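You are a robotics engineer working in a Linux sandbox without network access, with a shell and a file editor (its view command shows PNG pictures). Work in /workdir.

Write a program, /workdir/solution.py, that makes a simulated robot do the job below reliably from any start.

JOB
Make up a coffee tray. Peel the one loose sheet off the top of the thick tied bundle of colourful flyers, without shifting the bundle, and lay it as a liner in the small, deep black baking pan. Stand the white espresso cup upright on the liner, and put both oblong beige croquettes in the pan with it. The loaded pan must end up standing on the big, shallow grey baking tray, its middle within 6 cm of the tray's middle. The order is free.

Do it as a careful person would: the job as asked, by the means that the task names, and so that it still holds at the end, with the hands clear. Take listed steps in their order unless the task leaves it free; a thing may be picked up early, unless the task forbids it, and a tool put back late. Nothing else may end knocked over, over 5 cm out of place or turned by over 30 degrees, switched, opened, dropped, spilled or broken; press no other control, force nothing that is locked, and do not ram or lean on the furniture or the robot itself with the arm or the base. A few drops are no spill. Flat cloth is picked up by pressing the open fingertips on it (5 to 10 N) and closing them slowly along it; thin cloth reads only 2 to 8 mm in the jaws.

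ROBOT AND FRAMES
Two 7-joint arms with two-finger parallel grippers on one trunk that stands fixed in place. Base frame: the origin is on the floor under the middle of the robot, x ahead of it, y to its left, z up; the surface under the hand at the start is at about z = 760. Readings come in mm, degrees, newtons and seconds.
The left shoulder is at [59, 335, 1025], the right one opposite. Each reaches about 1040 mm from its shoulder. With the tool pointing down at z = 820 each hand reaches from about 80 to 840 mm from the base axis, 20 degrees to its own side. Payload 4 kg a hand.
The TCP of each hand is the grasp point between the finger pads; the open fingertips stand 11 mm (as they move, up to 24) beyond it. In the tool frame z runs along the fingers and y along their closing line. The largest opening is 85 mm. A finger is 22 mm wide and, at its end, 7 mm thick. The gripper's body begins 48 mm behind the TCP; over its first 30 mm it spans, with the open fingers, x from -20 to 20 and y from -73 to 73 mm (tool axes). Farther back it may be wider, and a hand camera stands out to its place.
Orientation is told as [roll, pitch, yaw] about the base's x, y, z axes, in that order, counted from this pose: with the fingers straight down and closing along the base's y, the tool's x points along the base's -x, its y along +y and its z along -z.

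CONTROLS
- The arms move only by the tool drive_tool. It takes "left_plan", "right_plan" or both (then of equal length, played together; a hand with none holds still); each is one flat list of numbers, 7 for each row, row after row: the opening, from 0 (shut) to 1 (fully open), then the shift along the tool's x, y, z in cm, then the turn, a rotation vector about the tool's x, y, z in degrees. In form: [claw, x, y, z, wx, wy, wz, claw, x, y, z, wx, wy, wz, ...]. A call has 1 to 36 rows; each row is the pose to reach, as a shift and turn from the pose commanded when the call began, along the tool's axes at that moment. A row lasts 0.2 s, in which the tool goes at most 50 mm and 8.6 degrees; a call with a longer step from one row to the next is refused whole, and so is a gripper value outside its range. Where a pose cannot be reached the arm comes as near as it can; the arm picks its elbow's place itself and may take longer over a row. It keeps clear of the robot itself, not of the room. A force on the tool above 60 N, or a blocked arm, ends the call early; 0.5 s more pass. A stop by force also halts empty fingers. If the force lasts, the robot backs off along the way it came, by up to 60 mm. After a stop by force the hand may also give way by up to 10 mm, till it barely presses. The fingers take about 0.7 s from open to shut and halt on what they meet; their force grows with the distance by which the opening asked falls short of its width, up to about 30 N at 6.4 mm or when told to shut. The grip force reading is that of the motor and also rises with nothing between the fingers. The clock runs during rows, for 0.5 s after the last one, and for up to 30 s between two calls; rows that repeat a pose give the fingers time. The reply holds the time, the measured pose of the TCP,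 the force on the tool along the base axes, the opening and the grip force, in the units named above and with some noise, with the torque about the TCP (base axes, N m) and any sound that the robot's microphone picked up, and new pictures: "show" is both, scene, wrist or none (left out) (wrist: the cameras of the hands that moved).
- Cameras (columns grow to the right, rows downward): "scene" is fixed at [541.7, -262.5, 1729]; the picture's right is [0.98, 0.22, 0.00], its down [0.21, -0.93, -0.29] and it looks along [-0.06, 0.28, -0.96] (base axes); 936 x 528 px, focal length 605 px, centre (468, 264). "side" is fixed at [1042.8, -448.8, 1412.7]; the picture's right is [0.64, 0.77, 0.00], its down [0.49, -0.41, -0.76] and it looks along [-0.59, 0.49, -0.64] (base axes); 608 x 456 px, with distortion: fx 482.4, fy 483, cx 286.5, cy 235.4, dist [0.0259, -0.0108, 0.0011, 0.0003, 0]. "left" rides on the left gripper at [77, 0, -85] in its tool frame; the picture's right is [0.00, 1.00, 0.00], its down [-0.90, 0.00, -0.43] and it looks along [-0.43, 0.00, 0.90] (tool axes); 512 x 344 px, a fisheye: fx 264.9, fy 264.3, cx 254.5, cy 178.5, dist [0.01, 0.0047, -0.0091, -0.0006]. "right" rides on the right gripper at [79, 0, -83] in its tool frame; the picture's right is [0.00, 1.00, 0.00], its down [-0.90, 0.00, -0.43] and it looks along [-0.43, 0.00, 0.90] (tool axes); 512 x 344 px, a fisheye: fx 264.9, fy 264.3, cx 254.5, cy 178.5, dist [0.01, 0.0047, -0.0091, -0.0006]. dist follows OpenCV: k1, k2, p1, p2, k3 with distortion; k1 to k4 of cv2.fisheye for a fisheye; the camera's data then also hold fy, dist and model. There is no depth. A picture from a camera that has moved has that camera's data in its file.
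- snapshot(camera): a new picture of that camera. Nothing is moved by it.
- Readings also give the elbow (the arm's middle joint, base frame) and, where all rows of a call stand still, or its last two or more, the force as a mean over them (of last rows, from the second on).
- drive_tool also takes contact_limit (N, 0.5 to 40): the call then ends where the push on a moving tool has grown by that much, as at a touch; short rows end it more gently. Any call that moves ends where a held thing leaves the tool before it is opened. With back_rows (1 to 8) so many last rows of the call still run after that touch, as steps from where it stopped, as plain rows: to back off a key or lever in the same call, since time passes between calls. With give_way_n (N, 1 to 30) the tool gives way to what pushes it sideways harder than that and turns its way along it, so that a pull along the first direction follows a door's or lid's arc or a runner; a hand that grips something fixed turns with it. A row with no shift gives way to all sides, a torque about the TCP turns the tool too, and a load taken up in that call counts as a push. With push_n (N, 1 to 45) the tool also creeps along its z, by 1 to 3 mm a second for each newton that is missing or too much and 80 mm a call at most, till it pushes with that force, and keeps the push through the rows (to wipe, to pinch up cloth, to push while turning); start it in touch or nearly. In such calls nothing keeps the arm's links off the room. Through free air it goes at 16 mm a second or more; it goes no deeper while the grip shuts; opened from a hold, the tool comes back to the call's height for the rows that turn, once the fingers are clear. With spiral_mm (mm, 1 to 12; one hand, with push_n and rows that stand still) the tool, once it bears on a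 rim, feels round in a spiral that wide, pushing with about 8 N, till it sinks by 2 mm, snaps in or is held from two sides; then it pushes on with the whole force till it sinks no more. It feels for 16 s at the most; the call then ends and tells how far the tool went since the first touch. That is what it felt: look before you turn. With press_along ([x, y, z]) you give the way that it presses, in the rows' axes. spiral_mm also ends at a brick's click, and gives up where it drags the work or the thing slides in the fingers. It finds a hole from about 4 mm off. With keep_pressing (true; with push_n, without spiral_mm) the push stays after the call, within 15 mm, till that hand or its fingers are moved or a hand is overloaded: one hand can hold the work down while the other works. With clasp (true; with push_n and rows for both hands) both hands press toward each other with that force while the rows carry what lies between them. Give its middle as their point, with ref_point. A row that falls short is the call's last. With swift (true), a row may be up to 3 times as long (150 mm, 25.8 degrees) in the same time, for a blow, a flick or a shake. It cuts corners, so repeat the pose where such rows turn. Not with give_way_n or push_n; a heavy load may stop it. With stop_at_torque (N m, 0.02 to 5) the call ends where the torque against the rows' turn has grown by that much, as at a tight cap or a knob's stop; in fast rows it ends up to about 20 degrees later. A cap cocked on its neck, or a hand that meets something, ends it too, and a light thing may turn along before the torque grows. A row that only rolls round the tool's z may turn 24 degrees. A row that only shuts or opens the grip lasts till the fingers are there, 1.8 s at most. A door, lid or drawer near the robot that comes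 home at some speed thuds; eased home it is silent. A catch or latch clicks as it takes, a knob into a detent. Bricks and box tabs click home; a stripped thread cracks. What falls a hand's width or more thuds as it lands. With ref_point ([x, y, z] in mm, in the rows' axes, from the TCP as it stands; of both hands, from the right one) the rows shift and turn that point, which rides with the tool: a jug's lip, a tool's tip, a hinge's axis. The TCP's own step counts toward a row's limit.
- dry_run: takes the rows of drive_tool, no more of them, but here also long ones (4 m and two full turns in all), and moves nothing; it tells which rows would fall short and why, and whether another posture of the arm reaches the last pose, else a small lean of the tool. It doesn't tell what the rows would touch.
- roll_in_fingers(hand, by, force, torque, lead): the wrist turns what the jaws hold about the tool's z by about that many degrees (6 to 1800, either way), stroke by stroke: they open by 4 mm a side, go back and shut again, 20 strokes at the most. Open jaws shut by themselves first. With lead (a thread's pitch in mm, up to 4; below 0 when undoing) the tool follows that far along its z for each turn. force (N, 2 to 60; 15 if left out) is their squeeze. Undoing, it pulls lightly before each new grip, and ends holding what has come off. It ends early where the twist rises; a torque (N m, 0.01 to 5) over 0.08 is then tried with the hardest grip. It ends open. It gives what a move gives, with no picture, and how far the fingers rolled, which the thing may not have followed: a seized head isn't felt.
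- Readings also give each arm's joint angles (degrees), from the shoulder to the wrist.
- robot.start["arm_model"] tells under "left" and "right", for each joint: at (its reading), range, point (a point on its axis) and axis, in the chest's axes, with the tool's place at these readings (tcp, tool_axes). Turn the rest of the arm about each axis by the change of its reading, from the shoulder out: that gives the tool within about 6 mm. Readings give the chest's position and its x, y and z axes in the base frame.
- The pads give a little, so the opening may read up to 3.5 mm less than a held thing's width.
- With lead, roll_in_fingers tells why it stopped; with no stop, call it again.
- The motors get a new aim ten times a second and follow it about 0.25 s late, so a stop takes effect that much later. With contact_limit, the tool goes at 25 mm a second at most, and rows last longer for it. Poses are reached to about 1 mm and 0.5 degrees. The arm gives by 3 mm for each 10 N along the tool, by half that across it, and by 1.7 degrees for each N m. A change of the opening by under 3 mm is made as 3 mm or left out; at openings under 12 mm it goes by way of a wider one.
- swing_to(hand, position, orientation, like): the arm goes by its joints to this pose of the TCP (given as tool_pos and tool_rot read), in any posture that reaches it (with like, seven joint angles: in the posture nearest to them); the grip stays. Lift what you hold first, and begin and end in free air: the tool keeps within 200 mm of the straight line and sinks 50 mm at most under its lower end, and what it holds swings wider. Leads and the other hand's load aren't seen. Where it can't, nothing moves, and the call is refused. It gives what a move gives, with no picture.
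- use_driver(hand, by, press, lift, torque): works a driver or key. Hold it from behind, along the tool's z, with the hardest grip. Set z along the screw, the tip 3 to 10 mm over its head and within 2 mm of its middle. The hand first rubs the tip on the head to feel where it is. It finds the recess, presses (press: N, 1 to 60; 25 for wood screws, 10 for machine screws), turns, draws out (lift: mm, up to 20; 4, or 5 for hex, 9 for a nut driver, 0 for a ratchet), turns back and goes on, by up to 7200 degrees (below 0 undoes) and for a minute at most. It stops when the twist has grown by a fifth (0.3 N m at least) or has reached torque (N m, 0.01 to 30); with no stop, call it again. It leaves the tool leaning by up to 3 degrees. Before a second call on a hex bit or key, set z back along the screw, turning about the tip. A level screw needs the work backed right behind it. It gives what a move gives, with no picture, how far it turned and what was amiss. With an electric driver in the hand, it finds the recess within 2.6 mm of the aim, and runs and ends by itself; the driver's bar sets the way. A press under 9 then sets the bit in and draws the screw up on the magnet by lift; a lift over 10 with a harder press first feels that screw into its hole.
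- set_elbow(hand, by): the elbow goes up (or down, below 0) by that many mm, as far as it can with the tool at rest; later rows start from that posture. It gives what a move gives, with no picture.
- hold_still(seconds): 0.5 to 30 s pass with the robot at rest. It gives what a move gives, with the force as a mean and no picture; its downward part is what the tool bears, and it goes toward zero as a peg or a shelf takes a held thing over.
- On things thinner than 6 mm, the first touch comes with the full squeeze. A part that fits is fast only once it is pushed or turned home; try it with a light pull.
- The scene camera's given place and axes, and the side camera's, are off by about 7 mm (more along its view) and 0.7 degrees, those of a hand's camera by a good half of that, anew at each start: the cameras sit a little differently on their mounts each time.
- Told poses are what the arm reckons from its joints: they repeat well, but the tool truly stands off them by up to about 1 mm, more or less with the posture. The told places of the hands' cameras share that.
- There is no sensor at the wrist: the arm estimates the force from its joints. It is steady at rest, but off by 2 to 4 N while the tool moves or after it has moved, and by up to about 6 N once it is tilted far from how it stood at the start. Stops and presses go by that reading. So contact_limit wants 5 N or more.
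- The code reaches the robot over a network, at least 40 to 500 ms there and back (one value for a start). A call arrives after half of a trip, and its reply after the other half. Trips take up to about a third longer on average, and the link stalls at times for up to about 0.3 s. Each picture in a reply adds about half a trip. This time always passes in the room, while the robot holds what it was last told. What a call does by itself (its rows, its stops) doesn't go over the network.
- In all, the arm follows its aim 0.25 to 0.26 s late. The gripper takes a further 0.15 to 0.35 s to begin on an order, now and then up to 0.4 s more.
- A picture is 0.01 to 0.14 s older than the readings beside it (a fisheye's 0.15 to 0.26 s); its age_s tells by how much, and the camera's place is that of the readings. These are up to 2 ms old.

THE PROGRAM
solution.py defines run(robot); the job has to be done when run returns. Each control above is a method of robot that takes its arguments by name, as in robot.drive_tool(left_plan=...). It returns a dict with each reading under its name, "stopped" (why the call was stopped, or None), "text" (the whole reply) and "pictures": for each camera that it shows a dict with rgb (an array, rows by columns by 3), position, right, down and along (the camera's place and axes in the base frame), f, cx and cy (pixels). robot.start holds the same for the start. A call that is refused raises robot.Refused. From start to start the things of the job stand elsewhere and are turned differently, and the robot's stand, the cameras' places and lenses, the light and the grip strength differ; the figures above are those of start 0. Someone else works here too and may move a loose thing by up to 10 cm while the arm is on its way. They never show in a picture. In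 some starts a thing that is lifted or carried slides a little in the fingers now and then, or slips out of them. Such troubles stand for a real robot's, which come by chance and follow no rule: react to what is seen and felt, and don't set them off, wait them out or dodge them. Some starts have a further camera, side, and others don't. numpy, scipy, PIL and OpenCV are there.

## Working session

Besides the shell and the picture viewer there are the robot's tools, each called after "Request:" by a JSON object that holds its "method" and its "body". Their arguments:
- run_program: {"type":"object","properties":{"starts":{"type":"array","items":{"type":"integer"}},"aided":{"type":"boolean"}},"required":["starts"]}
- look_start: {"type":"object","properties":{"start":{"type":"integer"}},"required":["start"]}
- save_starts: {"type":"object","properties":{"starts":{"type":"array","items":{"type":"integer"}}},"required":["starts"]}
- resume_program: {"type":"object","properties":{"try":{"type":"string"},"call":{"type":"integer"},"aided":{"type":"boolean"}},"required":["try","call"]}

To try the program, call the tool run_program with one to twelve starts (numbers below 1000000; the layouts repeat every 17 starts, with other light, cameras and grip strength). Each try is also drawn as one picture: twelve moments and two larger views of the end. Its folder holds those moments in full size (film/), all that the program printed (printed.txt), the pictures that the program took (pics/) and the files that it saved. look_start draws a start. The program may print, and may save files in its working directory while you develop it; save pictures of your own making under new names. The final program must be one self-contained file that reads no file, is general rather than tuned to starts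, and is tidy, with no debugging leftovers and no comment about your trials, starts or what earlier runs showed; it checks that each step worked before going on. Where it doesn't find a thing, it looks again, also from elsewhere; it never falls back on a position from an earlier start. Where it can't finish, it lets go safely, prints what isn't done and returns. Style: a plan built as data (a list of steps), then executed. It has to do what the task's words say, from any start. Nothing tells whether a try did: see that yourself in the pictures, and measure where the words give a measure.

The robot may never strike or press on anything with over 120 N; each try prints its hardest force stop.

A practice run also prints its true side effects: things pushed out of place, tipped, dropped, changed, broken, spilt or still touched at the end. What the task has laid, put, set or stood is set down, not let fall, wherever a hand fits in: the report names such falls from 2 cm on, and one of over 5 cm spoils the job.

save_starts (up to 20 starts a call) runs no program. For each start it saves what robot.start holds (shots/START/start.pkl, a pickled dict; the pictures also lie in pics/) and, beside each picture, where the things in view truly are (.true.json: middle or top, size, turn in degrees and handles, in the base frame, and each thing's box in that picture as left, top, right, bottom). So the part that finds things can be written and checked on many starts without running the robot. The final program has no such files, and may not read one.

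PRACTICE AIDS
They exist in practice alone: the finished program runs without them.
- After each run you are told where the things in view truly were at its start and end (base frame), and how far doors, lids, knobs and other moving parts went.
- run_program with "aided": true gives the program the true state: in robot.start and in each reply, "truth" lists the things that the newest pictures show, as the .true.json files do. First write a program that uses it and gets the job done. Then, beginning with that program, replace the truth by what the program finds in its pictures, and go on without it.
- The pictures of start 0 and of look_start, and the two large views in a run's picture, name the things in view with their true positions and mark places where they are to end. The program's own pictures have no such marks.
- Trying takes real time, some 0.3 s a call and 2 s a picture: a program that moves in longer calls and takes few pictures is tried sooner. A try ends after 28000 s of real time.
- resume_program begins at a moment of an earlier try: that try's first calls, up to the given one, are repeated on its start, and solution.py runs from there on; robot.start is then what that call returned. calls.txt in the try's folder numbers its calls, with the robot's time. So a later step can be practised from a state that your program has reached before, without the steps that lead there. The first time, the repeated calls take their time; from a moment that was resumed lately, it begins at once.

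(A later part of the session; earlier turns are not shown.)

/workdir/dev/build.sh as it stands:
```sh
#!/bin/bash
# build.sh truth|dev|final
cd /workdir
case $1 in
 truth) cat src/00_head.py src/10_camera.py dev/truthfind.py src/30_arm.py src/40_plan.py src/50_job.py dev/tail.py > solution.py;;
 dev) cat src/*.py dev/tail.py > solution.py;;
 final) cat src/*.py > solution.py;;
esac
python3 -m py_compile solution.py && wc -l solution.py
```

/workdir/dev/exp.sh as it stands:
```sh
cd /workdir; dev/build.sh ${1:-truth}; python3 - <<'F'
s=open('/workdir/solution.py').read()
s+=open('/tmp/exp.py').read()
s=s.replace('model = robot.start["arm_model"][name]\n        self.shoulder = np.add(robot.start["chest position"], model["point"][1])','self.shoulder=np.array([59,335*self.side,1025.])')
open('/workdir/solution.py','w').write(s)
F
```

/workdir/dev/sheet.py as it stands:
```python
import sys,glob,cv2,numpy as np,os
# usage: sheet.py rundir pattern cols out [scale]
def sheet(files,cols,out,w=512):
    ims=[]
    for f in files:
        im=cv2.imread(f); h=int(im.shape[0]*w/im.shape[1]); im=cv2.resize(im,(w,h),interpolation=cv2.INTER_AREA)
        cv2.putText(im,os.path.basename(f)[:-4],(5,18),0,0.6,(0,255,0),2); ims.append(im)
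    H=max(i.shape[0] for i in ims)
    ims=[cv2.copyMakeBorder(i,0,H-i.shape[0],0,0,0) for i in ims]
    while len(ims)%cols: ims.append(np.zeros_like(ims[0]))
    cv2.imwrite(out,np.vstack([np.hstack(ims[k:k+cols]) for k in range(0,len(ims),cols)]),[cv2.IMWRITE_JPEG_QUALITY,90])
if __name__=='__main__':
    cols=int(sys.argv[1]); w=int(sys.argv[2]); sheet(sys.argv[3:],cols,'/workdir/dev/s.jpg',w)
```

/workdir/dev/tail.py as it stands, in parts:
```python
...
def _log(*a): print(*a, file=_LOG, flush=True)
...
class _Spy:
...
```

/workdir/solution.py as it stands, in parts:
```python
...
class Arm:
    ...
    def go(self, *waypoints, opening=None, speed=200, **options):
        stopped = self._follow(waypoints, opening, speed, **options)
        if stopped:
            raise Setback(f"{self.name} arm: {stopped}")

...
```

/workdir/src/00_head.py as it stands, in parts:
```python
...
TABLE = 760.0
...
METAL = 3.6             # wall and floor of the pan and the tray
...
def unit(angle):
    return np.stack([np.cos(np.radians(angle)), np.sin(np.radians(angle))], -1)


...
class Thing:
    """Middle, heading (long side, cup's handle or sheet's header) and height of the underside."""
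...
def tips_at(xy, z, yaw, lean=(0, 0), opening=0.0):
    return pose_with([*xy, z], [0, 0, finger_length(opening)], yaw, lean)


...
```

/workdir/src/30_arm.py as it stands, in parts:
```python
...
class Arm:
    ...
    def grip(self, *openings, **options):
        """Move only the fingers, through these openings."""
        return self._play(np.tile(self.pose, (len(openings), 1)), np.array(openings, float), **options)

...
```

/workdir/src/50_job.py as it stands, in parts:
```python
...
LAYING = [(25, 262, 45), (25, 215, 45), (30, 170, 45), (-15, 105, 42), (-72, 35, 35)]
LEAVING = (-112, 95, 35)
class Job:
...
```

```bash
cd /workdir; grep -e '---' runs/012_start8/log.txt | tr -d "',()[]" | cut -c10-
```

```text
 20 1.8 22.8 10.5  1.4 22.8 11.0 
 20 1.6 23.1 12.4  1.4 23.1 11.8 
 20 1.6 23.1 11.9  1.3 23.1 12.7 
 20 1.8 23.1 9.4  1.3 23.1 9.8 
 20 1.5 23.1 12.3  1.4 23.1 12.1 
 20 2.1 23.1 9.3  1.4 23.1 9.4 
 20 1.7 23.1 11.8  1.4 23.1 12.0 
 20 2.4 23.1 12.4  1.3 23.1 12.0 
 20 2.1 23.1 12.4  1.3 23.1 12.3 
 20 2.1 23.1 9.3  1.3 23.1 9.0 
 20 1.5 23.1 9.4  1.5 23.1 9.4 
 20 2.1 23.1 9.3  1.3 23.1 10.0 
 20 1.6 23.1 11.6  1.3 23.1 11.8 
 20 1.6 23.1 12.4  1.4 23.1 11.9 
 20 1.6 23.1 12.5  1.4 23.1 11.7 
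 20 2.3 23.1 12.2  1.4 23.1 12.1 
 20 1.8 23.1 11.5  1.4 23.1 11.9 
 20 2.1 23.1 9.3  1.4 23.1 9.8 
 20 2.2 23.1 9.5  1.4 23.1 9.4 
 20 2.1 23.1 9.8  1.4 23.1 9.8 
 20 20 20 2.2 23.1 9.6  1.4 23.1 9.5 
 20 20 20 2.2 23.1 10.2  1.4 23.1 9.7 
 20 20 20 2.0 23.1 12.1  1.4 23.1 12.0 
 20 20 20 2.5 23.1 9.8  1.5 23.1 9.4 
 20 20 20 2.0 23.1 12.0  1.3 23.1 11.7 
 20 20 20 2.5 23.1 12.2  1.4 23.1 12.5 
 20 20 20 2.5 23.1 12.2  1.3 23.1 12.3 
 20 20 20 3.0 23.1 12.0  1.4 23.1 12.0 
 20 20 20 2.5 23.1 9.3  1.4 23.1 9.6 
 20 20 20 2.5 23.1 9.2  1.3 23.1 9.3 
 22 2.7 20.8 24.0 STOP 1.4 20.4 23.5 
 22 1.6 22.0 0.0  1.3 22.0 0.0 
 22 1.5 22.0 0.0  1.4 22.0 0.1 
 22 1.7 22.0 0.0  1.4 22.0 0.1 
 22 1.7 22.0 0.1  1.4 22.0 0.0 
 22 1.6 22.0 0.1  1.3 22.0 0.0 
 22 1.6 22.0 0.1  1.6 22.0 0.2 
 22 1.6 22.0 0.1  1.3 22.0 0.2 
 22 2.0 22.0 0.1  1.4 22.0 0.0 
 22 1.6 22.0 0.2  1.4 22.0 0.0 
 22 1.5 22.0 0.0  1.4 22.0 0.0 
 22 1.6 22.0 0.1  1.4 22.0 0.1 
 22 1.5 22.0 0.1  1.4 22.0 0.0 
 22 1.5 22.0 0.1  1.4 22.0 0.1 
 22 1.8 22.0 0.2  1.4 22.0 0.0 
 20.5 2.3 24.1 12.8  1.4 24.1 12.6 
 20.5 1.6 24.1 12.1  1.4 24.1 12.6 
 20.5 1.6 24.1 11.4  1.4 24.1 11.1 
 20.5 2.2 24.1 11.0  1.4 24.1 11.3 
 20.5 2.0 24.1 13.2  1.4 24.1 12.7 
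 20.5 1.6 24.1 11.7  1.3 24.1 12.1 
 20.5 1.6 24.1 14.1  1.4 24.1 13.6 
 20.5 1.7 24.1 12.5  1.4 24.4 12.2 
 20.5 2.1 24.4 13.0  1.4 24.4 13.4 
 20.5 1.6 24.4 13.2  1.3 24.4 13.0 
 20.5 1.6 24.1 12.9  1.3 24.1 12.9 
 20.5 1.5 24.1 11.7  1.3 24.1 11.9 
 20.5 2.1 24.1 13.2  1.4 24.1 13.2 
 20.5 1.7 24.4 14.0  1.4 24.4 13.8 
 20.5 1.5 24.1 11.9  1.4 24.1 12.1 
 20.5 2.0 24.4 12.9  1.4 24.4 13.2 
 20.5 1.6 24.4 13.4  1.3 24.4 13.8 
 20.5 1.5 24.4 13.1  1.4 24.4 13.0 
 20.5 2.1 24.1 13.2  1.4 24.1 13.2 
 20.5 1.8 24.1 12.1  1.3 24.1 13.2 
```

```bash
cd /workdir; cat > /tmp/exp.py <<'E'

def run(robot):
    robot = _Spy(robot)
    job = Job(robot); arm = job.arms[1]; arm.yaw = -270; arm.opening = 0
    pan = Thing(np.array([768, 50.]), 0, TABLE + METAL)
    def laying(u, height, lean):
        return tips_at(pan.xy + u * unit(0), pan.z + METAL + height, -270, lean * unit(0))
    L = np.array(LAYING, float)
    for a, b in zip(L, L[1:]):
        for f in (1/3, 2/3, 1):
            arm.go(laying(*(a + f * (b - a))), speed=60)
            robot.snapshot(camera='right')
E
bash dev/exp.sh
```

```text
880 solution.py
```

Request:
{"method": "resume_program", "body": {"try": "011_start6", "call": 61, "aided": true}}

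```text
start 6: the program ran to its end; ended at 141 s after 24 calls; force stops 0; side effects: table flyer is still touched; picture: runs/013_start6/film.png
truly, at the start (base frame, mm): coupon flyer middle [500.0, -220.0, 816.0], its own corners [[456.0, -325.0, 816.0], [565.0, -314.0, 816.0], [544.0, -115.0, 816.0], [435.0, -126.0, 816.0]], 100% lying open; baking pan middle [533.0, 311.0, 780.0], turned 0.0 degrees; espresso cup middle [520.0, 120.0, 785.0], turned 138.0 degrees; croquette middle [699.0, -148.0, 771.0], turned 86.0 degrees; croquette middle [790.0, -135.0, 773.0], turned -174.0 degrees; baking tray middle [787.0, 49.0, 770.0], turned 0.0 degrees; tied bundle of flyers middle [520.0, -220.0, 788.0], turned 0.0 degrees; table rag middle [483.0, 523.0, 764.0], its own corners [[420.0, 586.0, 761.0], [419.0, 579.0, 762.0], [423.0, 579.0, 764.0], [431.0, 584.0, 765.0]], 29% lying open; kitchen scale middle [730.0, -440.0, 769.0], turned 90.0 degrees; kitchen scale tare button middle [816.0, -385.0, 779.0], slid to -0.0 (shut 0.0, open 2.0); tortilla press lever middle [746.0, 540.0, 806.0], turned to -0.0 degrees (shut 0.0, open 105.0); tortilla press middle [728.0, 540.0, 795.0], turned 90.0 degrees
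truly, at the end (base frame, mm): coupon flyer middle [767.0, 48.0, 779.0], its own corners [[683.0, 105.0, 818.0], [679.0, -4.0, 819.0], [864.0, -9.0, 768.0], [865.0, 101.0, 768.0]], 99% lying open; baking pan middle [768.0, 50.0, 784.0], turned 90.0 degrees; espresso cup middle [520.0, 120.0, 785.0], turned 138.0 degrees; croquette middle [699.0, -148.0, 771.0], turned 86.0 degrees; croquette middle [790.0, -135.0, 773.0], turned -174.0 degrees; baking tray middle [787.0, 49.0, 770.0], turned 0.0 degrees; table rag middle [483.0, 523.0, 764.0], its own corners [[420.0, 586.0, 761.0], [419.0, 579.0, 762.0], [423.0, 579.0, 764.0], [431.0, 584.0, 765.0]], 29% lying open; tied bundle of flyers middle [520.0, -220.0, 788.0], turned 0.0 degrees; drinking glass middle [1050.0, 30.0, 805.0], turned -90.0 degrees; sifting bowl middle [1022.0, 200.0, 790.0], turned -90.0 degrees; flour canister middle [850.0, 400.0, 815.0], turned 90.0 degrees; pastry brush middle [965.0, -240.0, 766.0], turned -90.0 degrees; orange half middle [1060.0, -135.0, 789.0], turned -90.0 degrees; tortilla press middle [728.0, 540.0, 795.0], turned 90.0 degrees; tortilla press lever middle [746.0, 540.0, 806.0], turned to -0.0 degrees (shut 0.0, open 105.0); cutting board middle [1060.0, -180.0, 766.0], turned -90.0 degrees
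truly, parts that move: kitchen scale tare button slides from 0 (shut) to 2 (open) mm: -0 at the start, -0 to -0 on the way, -0 at the end; tortilla press lever turns from 0 (shut) to 105 (open) degrees: -0 at the start, -0 to -0 on the way, -0 at the end; citrus press lever turns from 0 (shut) to 105 (open) degrees: -0 at the start, -0 to -0 on the way, -0 at the end
```

```bash
cd /workdir; grep PIC runs/013_start6/log.txt | sed 's/\.0//g; s/None, //g' | cut -c1-200;  python3 dev/sheet.py 4 400 $(ls runs/013_start6/pics/*.png | grep -v 000_ | tail -12)
```

```text
2 PIC right  ('coupon flyer', [821, 46, 942], [[778, 106, 1026], [775, -4, 1028], [845, -15, 850], [838, 95, 841]], 0.4) ('baking pan', [768, 50, 784], 90, 0) ('espresso cup', [520, 120, 785], 138, 0)
4 PIC right  ('coupon flyer', [822, 46, 927], [[778, 106, 1012], [776, -4, 1013], [846, -14, 835], [839, 95, 827]], 0.39)
6 PIC right  ('coupon flyer', [820, 46, 910], [[777, 105, 995], [775, -5, 996], [844, -15, 818], [837, 95, 810]], 0.4)
8 PIC right  ('coupon flyer', [823, 46, 896], [[780, 105, 980], [778, -5, 981], [847, -15, 804], [840, 95, 796]], 0.38)
10 PIC right  ('coupon flyer', [824, 46, 880], [[781, 106, 964], [779, -4, 967], [847, -16, 788], [841, 94, 780]], 0.38)
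12 PIC right  ('coupon flyer', [827, 47, 866], [[783, 106, 950], [780, -4, 951], [847, -11, 772], [847, 98, 768]], 0.4)
14 PIC right  ('coupon flyer', [830, 49, 856], [[770, 106, 929], [764, -4, 928], [858, -7, 768], [861, 103, 768]], 0.58)
16 PIC right  ('coupon flyer', [824, 48, 847], [[754, 106, 908], [749, -3, 908], [861, -8, 768], [862, 102, 768]], 0.65)
18 PIC right  ('coupon flyer', [816, 47, 837], [[739, 106, 886], [736, -4, 887], [861, -9, 768], [864, 101, 768]], 0.72)
20 PIC right  ('coupon flyer', [802, 49, 824], [[720, 106, 862], [715, -4, 862], [865, -7, 768], [865, 103, 768]], 0.82)
22 PIC right  ('coupon flyer', [785, 50, 805], [[702, 107, 840], [698, -3, 840], [865, -7, 768], [865, 103, 768]], 0.94)
24 PIC right  ('coupon flyer', [767, 48, 779], [[683, 105, 818], [679, -4, 818], [864, -9, 768], [865, 101, 768]], 0.99)
```

View /workdir/dev/s.jpg

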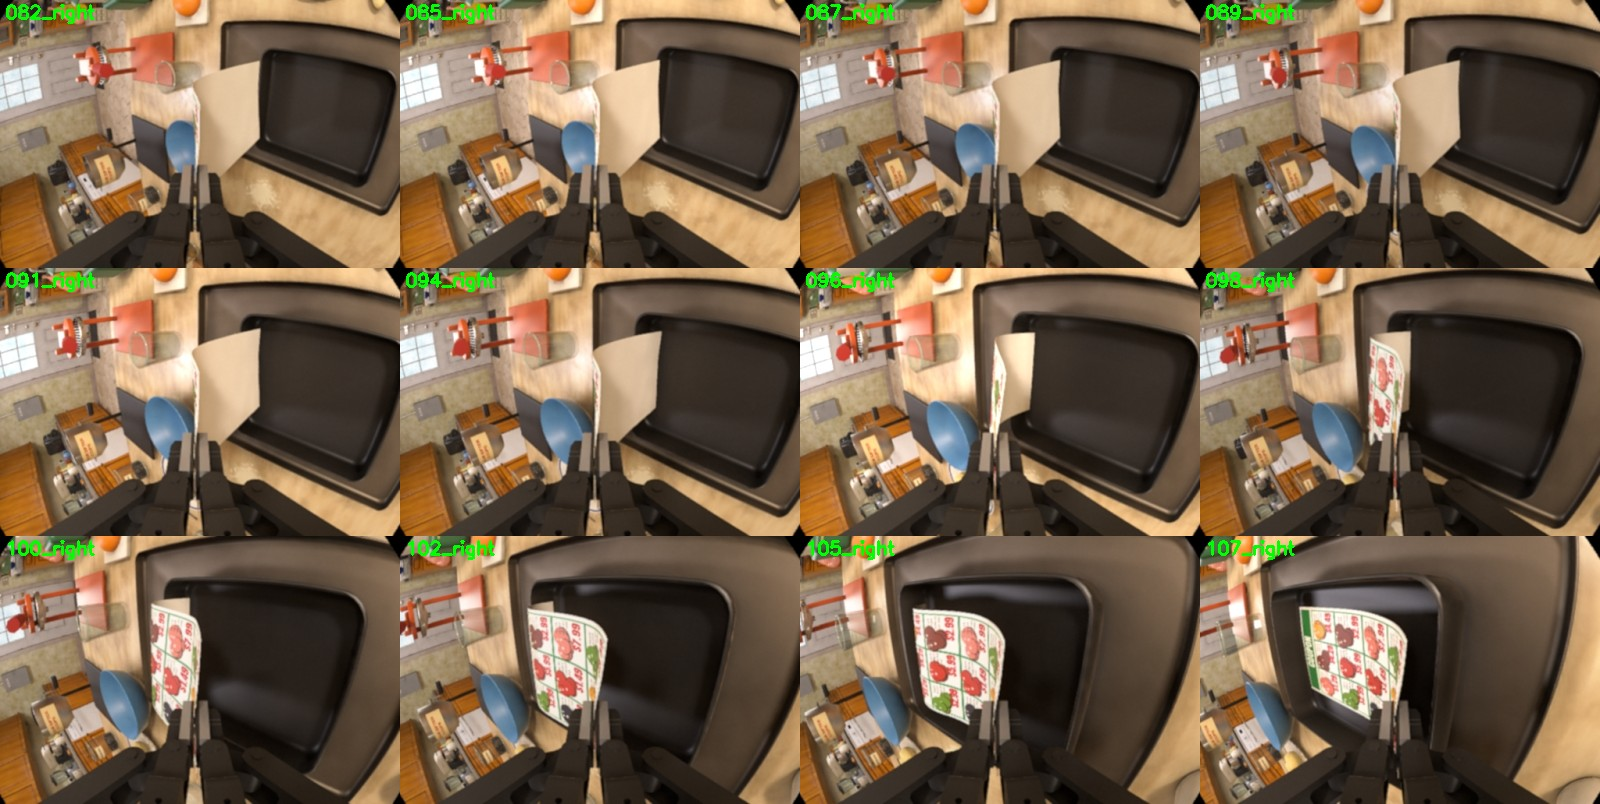

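```bash
cd /workdir; cat > /tmp/exp.py <<'E'

def run(robot):
    robot = _Spy(robot)
    job = Job(robot); arm = job.arms[1]; arm.yaw = -270; arm.opening = 0
    pan = Thing(np.array([768, 50.]), 0, TABLE + METAL)
    def laying(u, height, lean):
        return tips_at(pan.xy + u * unit(0), pan.z + METAL + height, -270, lean * unit(0))
    def snap():
        robot.snapshot(camera='right'); robot.snapshot(camera='scene')
    snap()
    arm.grip(16, 16); snap()
    arm.go(laying(*LEAVING), speed=60); snap()
E
bash dev/exp.sh
```

```text
880 solution.py
```

Request:
{"method": "resume_program", "body": {"try": "011_start6", "call": 63, "aided": true}}

```text
start 6: the program ran to its end; ended at 132 s after 8 calls; force stops 0; side effects: table flyer is still touched; picture: runs/014_start6/film.png
truly, at the start (base frame, mm): coupon flyer middle [500.0, -220.0, 816.0], its own corners [[456.0, -325.0, 816.0], [565.0, -314.0, 816.0], [544.0, -115.0, 816.0], [435.0, -126.0, 816.0]], 100% lying open; baking pan middle [533.0, 311.0, 780.0], turned 0.0 degrees; espresso cup middle [520.0, 120.0, 785.0], turned 138.0 degrees; croquette middle [699.0, -148.0, 771.0], turned 86.0 degrees; croquette middle [790.0, -135.0, 773.0], turned -174.0 degrees; baking tray middle [787.0, 49.0, 770.0], turned 0.0 degrees; tied bundle of flyers middle [520.0, -220.0, 788.0], turned 0.0 degrees; table rag middle [483.0, 523.0, 764.0], its own corners [[420.0, 586.0, 761.0], [419.0, 579.0, 762.0], [423.0, 579.0, 764.0], [431.0, 584.0, 765.0]], 29% lying open; kitchen scale middle [730.0, -440.0, 769.0], turned 90.0 degrees; kitchen scale tare button middle [816.0, -385.0, 779.0], slid to -0.0 (shut 0.0, open 2.0); tortilla press lever middle [746.0, 540.0, 806.0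], turned to -0.0 degrees (shut 0.0, open 105.0); tortilla press middle [728.0, 540.0, 795.0], turned 90.0 degrees
truly, at the end (base frame, mm): coupon flyer middle [688.0, 27.0, 811.0], its own corners [[684.0, 47.0, 890.0], [664.0, -36.0, 833.0], [689.0, 54.0, 764.0], [699.0, 59.0, 790.0]], 24% lying open; baking pan middle [768.0, 51.0, 784.0], turned 93.0 degrees; espresso cup middle [520.0, 120.0, 785.0], turned 138.0 degrees; croquette middle [699.0, -148.0, 771.0], turned 86.0 degrees; croquette middle [790.0, -135.0, 773.0], turned -174.0 degrees; baking tray middle [787.0, 50.0, 770.0], turned 0.0 degrees; table rag middle [483.0, 523.0, 764.0], its own corners [[420.0, 586.0, 761.0], [419.0, 579.0, 762.0], [423.0, 579.0, 764.0], [431.0, 584.0, 765.0]], 29% lying open; tied bundle of flyers middle [520.0, -220.0, 788.0], turned 0.0 degrees; flour canister middle [850.0, 400.0, 815.0], turned 90.0 degrees; drinking glass middle [1050.0, 30.0, 805.0], turned -90.0 degrees; sifting bowl middle [1022.0, 200.0, 790.0], turned -90.0 degrees; tortilla press middle [728.0, 540.0, 795.0], turned 90.0 degrees; tortilla press lever middle [746.0, 540.0, 806.0], turned to -0.0 degrees (shut 0.0, open 105.0)
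truly, parts that move: kitchen scale tare button slides from 0 (shut) to 2 (open) mm: -0 at the start, -0 to -0 on the way, -0 at the end; tortilla press lever turns from 0 (shut) to 105 (open) degrees: -0 at the start, -0 to -0 on the way, -0 at the end; citrus press lever turns from 0 (shut) to 105 (open) degrees: -0 at the start, -0 to -0 on the way, -0 at the end
```

```bash
cd /workdir; grep PIC runs/014_start6/log.txt | sed 's/\.0//g; s/None, //g' | cut -c1-200;  python3 dev/sheet.py 2 640 $(ls runs/014_start6/pics/*.png | grep -v 000_ | tail -6)
```

```text
1 PIC right snap ('coupon flyer', [744, 52, 785], [[681, 104, 819], [691, -5, 823], [825, 12, 764], [794, 115, 770]], 0.7) ('baking pan', [778, 51, 784], 92, 0) ('espresso cup', [520, 120, 785], 138, 
2 PIC scene snap ('coupon flyer', [739, 49, 786], [[678, 104, 818], [681, -5, 817], [819, 17, 764], [762, 108, 769]], 0.63)
4 PIC right snap ('coupon flyer', [699, 45, 795], [[709, 92, 846], [673, 7, 824], [691, 55, 764], [701, 58, 769]], 0.2) ('baking pan', [775, 52, 784], 93, 0)
5 PIC scene snap
7 PIC right snap ('coupon flyer', [688, 27, 811], [[683, 47, 890], [664, -37, 833], [689, 54, 764], [699, 59, 790]], 0.25) ('baking pan', [768, 51, 784], 93, 0)
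8 PIC scene snap
```

View /workdir/dev/s.jpg

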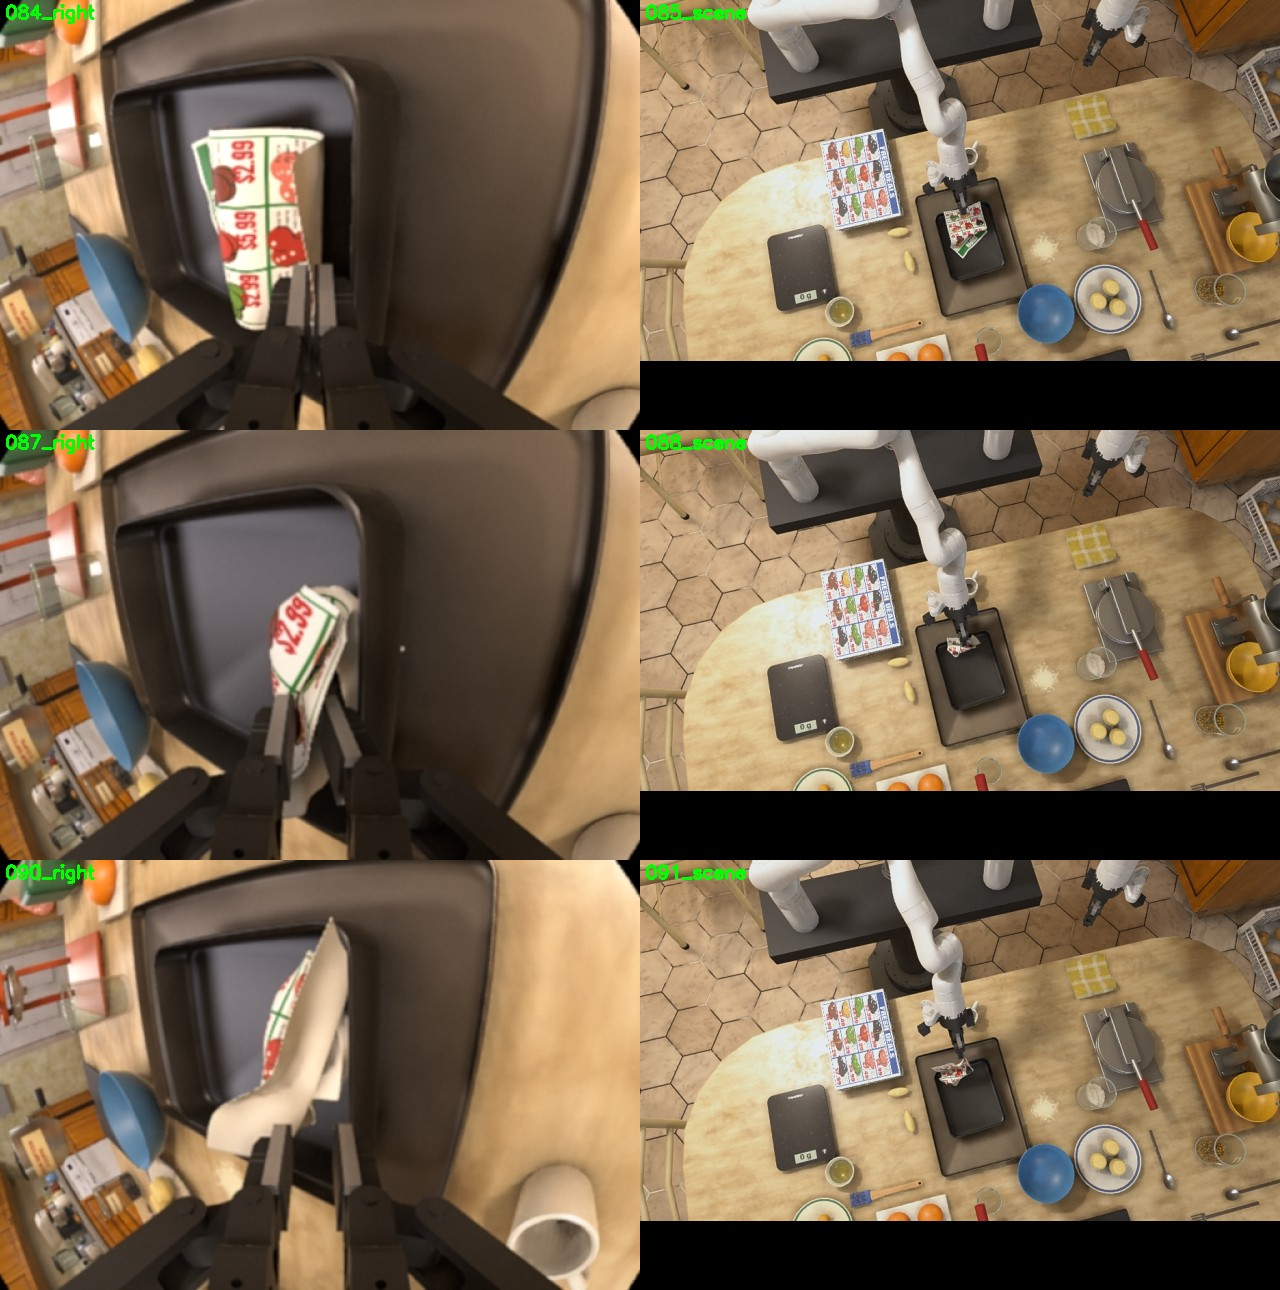

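```bash
cd /workdir; cat > /tmp/exp.py <<'E'

def run(robot):
    robot = _Spy(robot)
    job = Job(robot); arm = job.arms[1]; arm.yaw = -270; arm.opening = 0
    rng = np.random.default_rng(1)
    pan = Thing(np.array([768, 50.]), 0, TABLE + METAL)
    def laying(u, height, lean):
        return tips_at(pan.xy + u * unit(0), pan.z + METAL + height, -270, lean * unit(0))
    def snap(tag):
        r = robot.snapshot(camera='right')
        t = [x for x in r['truth'] if x['name'] == 'coupon flyer'][0]
        _log('---', tag, (np.array(t['own_corners']) - [768, 50, 767]).astype(int).tolist(), t['lies_open'])
    B = np.array([(85, 240, 45), (85, 190, 45), (40, 178, 45), (0, 154, 45), (-35, 120, 45), (-55, 95, 45), (-85, 95, 45), (-78, 45, 40)], float)
    arm.go(laying(*B[0]), speed=60)
    for p in B[1:]:
        arm.go(laying(*p), speed=60); snap(p)
    for k in range(6):
        arm.go(laying(-70, 120, 45), laying(-20, 240, 45), laying(*B[0]), speed=120); snap('up')
        j = np.array([*rng.uniform(-8, 8, 2), 0])
        arm.go(*(laying(*(p + j)) for p in B[1:]), speed=60); snap(j.round())
E
bash dev/exp.sh
```

```text
880 solution.py
```

Request:
{"method": "resume_program", "body": {"try": "011_start6", "call": 61, "aided": true}}

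```text
start 6: the program ran to its end; ended at 198 s after 39 calls; force stops 0; side effects: table flyer is still touched; picture: runs/015_start6/film.png
truly, at the start (base frame, mm): coupon flyer middle [500.0, -220.0, 816.0], its own corners [[456.0, -325.0, 816.0], [565.0, -314.0, 816.0], [544.0, -115.0, 816.0], [435.0, -126.0, 816.0]], 100% lying open; baking pan middle [533.0, 311.0, 780.0], turned 0.0 degrees; espresso cup middle [520.0, 120.0, 785.0], turned 138.0 degrees; croquette middle [699.0, -148.0, 771.0], turned 86.0 degrees; croquette middle [790.0, -135.0, 773.0], turned -174.0 degrees; baking tray middle [787.0, 49.0, 770.0], turned 0.0 degrees; tied bundle of flyers middle [520.0, -220.0, 788.0], turned 0.0 degrees; table rag middle [483.0, 523.0, 764.0], its own corners [[420.0, 586.0, 761.0], [419.0, 579.0, 762.0], [423.0, 579.0, 764.0], [431.0, 584.0, 765.0]], 29% lying open; kitchen scale middle [730.0, -440.0, 769.0], turned 90.0 degrees; kitchen scale tare button middle [816.0, -385.0, 779.0], slid to -0.0 (shut 0.0, open 2.0); tortilla press lever middle [746.0, 540.0, 806.0], turned to -0.0 degrees (shut 0.0, open 105.0); tortilla press middle [728.0, 540.0, 795.0], turned 90.0 degrees
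truly, at the end (base frame, mm): coupon flyer middle [766.0, 47.0, 783.0], its own corners [[683.0, 106.0, 826.0], [679.0, -4.0, 826.0], [859.0, -12.0, 768.0], [864.0, 98.0, 768.0]], 97% lying open; baking pan middle [768.0, 50.0, 784.0], turned 90.0 degrees; espresso cup middle [520.0, 120.0, 785.0], turned 138.0 degrees; croquette middle [699.0, -148.0, 771.0], turned 86.0 degrees; croquette middle [790.0, -135.0, 773.0], turned -174.0 degrees; baking tray middle [787.0, 49.0, 770.0], turned 0.0 degrees; table rag middle [483.0, 523.0, 764.0], its own corners [[420.0, 586.0, 761.0], [419.0, 579.0, 762.0], [423.0, 579.0, 764.0], [431.0, 584.0, 765.0]], 29% lying open; tied bundle of flyers middle [520.0, -220.0, 788.0], turned 0.0 degrees; drinking glass middle [1050.0, 30.0, 805.0], turned -90.0 degrees; sifting bowl middle [1022.0, 200.0, 790.0], turned -90.0 degrees; flour canister middle [850.0, 400.0, 815.0], turned 90.0 degrees; pastry brush middle [965.0, -240.0, 766.0], turned -90.0 degrees; orange half middle [1060.0, -135.0, 789.0], turned -90.0 degrees; tortilla press middle [728.0, 540.0, 795.0], turned 90.0 degrees; tortilla press lever middle [746.0, 540.0, 806.0], turned to -0.0 degrees (shut 0.0, open 105.0); cutting board middle [1060.0, -180.0, 766.0], turned -90.0 degrees
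truly, parts that move: kitchen scale tare button slides from 0 (shut) to 2 (open) mm: -0 at the start, -0 to -0 on the way, -0 at the end; tortilla press lever turns from 0 (shut) to 105 (open) degrees: -0 at the start, -0 to -0 on the way, -0 at the end; citrus press lever turns from 0 (shut) to 105 (open) degrees: -0 at the start, -0 to -0 on the way, -0 at the end
```

```bash
cd /workdir; grep -e '---' runs/015_start6/log.txt | cut -c1-200;  python3 dev/sheet.py 4 400 $(ls runs/015_start6/pics/*.png | grep -v 000_ | head -8)
```

```text
--- [ 85. 190.  45.] [[71, 56, 203], [68, -54, 204], [137, -64, 26], [130, 46, 19]] 0.37
--- [ 40. 178.  45.] [[25, 55, 191], [23, -54, 193], [106, -63, 18], [108, 46, 13]] 0.49
--- [  0. 154.  45.] [[-16, 56, 166], [-18, -53, 167], [115, -59, 19], [117, 51, 17]] 0.74
--- [-35. 120.  45.] [[-50, 56, 133], [-55, -54, 131], [115, -60, 32], [119, 50, 31]] 0.94
--- [-55.  95.  45.] [[-69, 55, 108], [-74, -54, 107], [100, -62, 38], [105, 48, 39]] 0.93
--- [-85.  95.  45.] [[-100, 56, 108], [-104, -53, 108], [60, -57, 1], [62, 53, 1]] 0.9
--- [-78.  45.  40.] [[-91, 56, 59], [-95, -54, 59], [85, -62, 1], [91, 48, 1]] 0.98
--- up [[70, 55, 254], [67, -55, 256], [133, -66, 78], [128, 43, 70]] 0.37
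--- [0. 7. 0.] [[-90, 56, 66], [-94, -54, 66], [84, -61, 1], [88, 49, 1]] 0.98
--- up [[70, 56, 253], [68, -54, 254], [135, -65, 76], [127, 44, 68]] 0.36
--- [-6.  7.  0.] [[-96, 57, 66], [-101, -53, 66], [80, -59, 1], [83, 51, 1]] 0.98
--- up [[69, 56, 254], [67, -54, 255], [134, -64, 77], [127, 45, 69]] 0.37
--- [-3. -1.  0.] [[-94, 56, 59], [-98, -54, 59], [82, -62, 1], [87, 48, 1]] 0.97
--- up [[70, 57, 251], [68, -53, 254], [134, -65, 75], [127, 44, 67]] 0.36
--- [ 5. -1.  0.] [[-85, 56, 58], [-90, -54, 58], [91, -62, 1], [96, 48, 1]] 0.97
--- up [[70, 55, 253], [67, -54, 255], [134, -65, 76], [128, 44, 68]] 0.37
--- [ 1. -8.  0.] [[-89, 56, 52], [-93, -53, 52], [92, -59, 1], [95, 51, 1]] 1.0
--- up [[70, 55, 251], [67, -55, 253], [135, -66, 75], [131, 44, 66]] 0.38
--- [4. 1. 0.] [[-85, 56, 59], [-89, -54, 59], [91, -62, 1], [96, 48, 1]] 0.97
```

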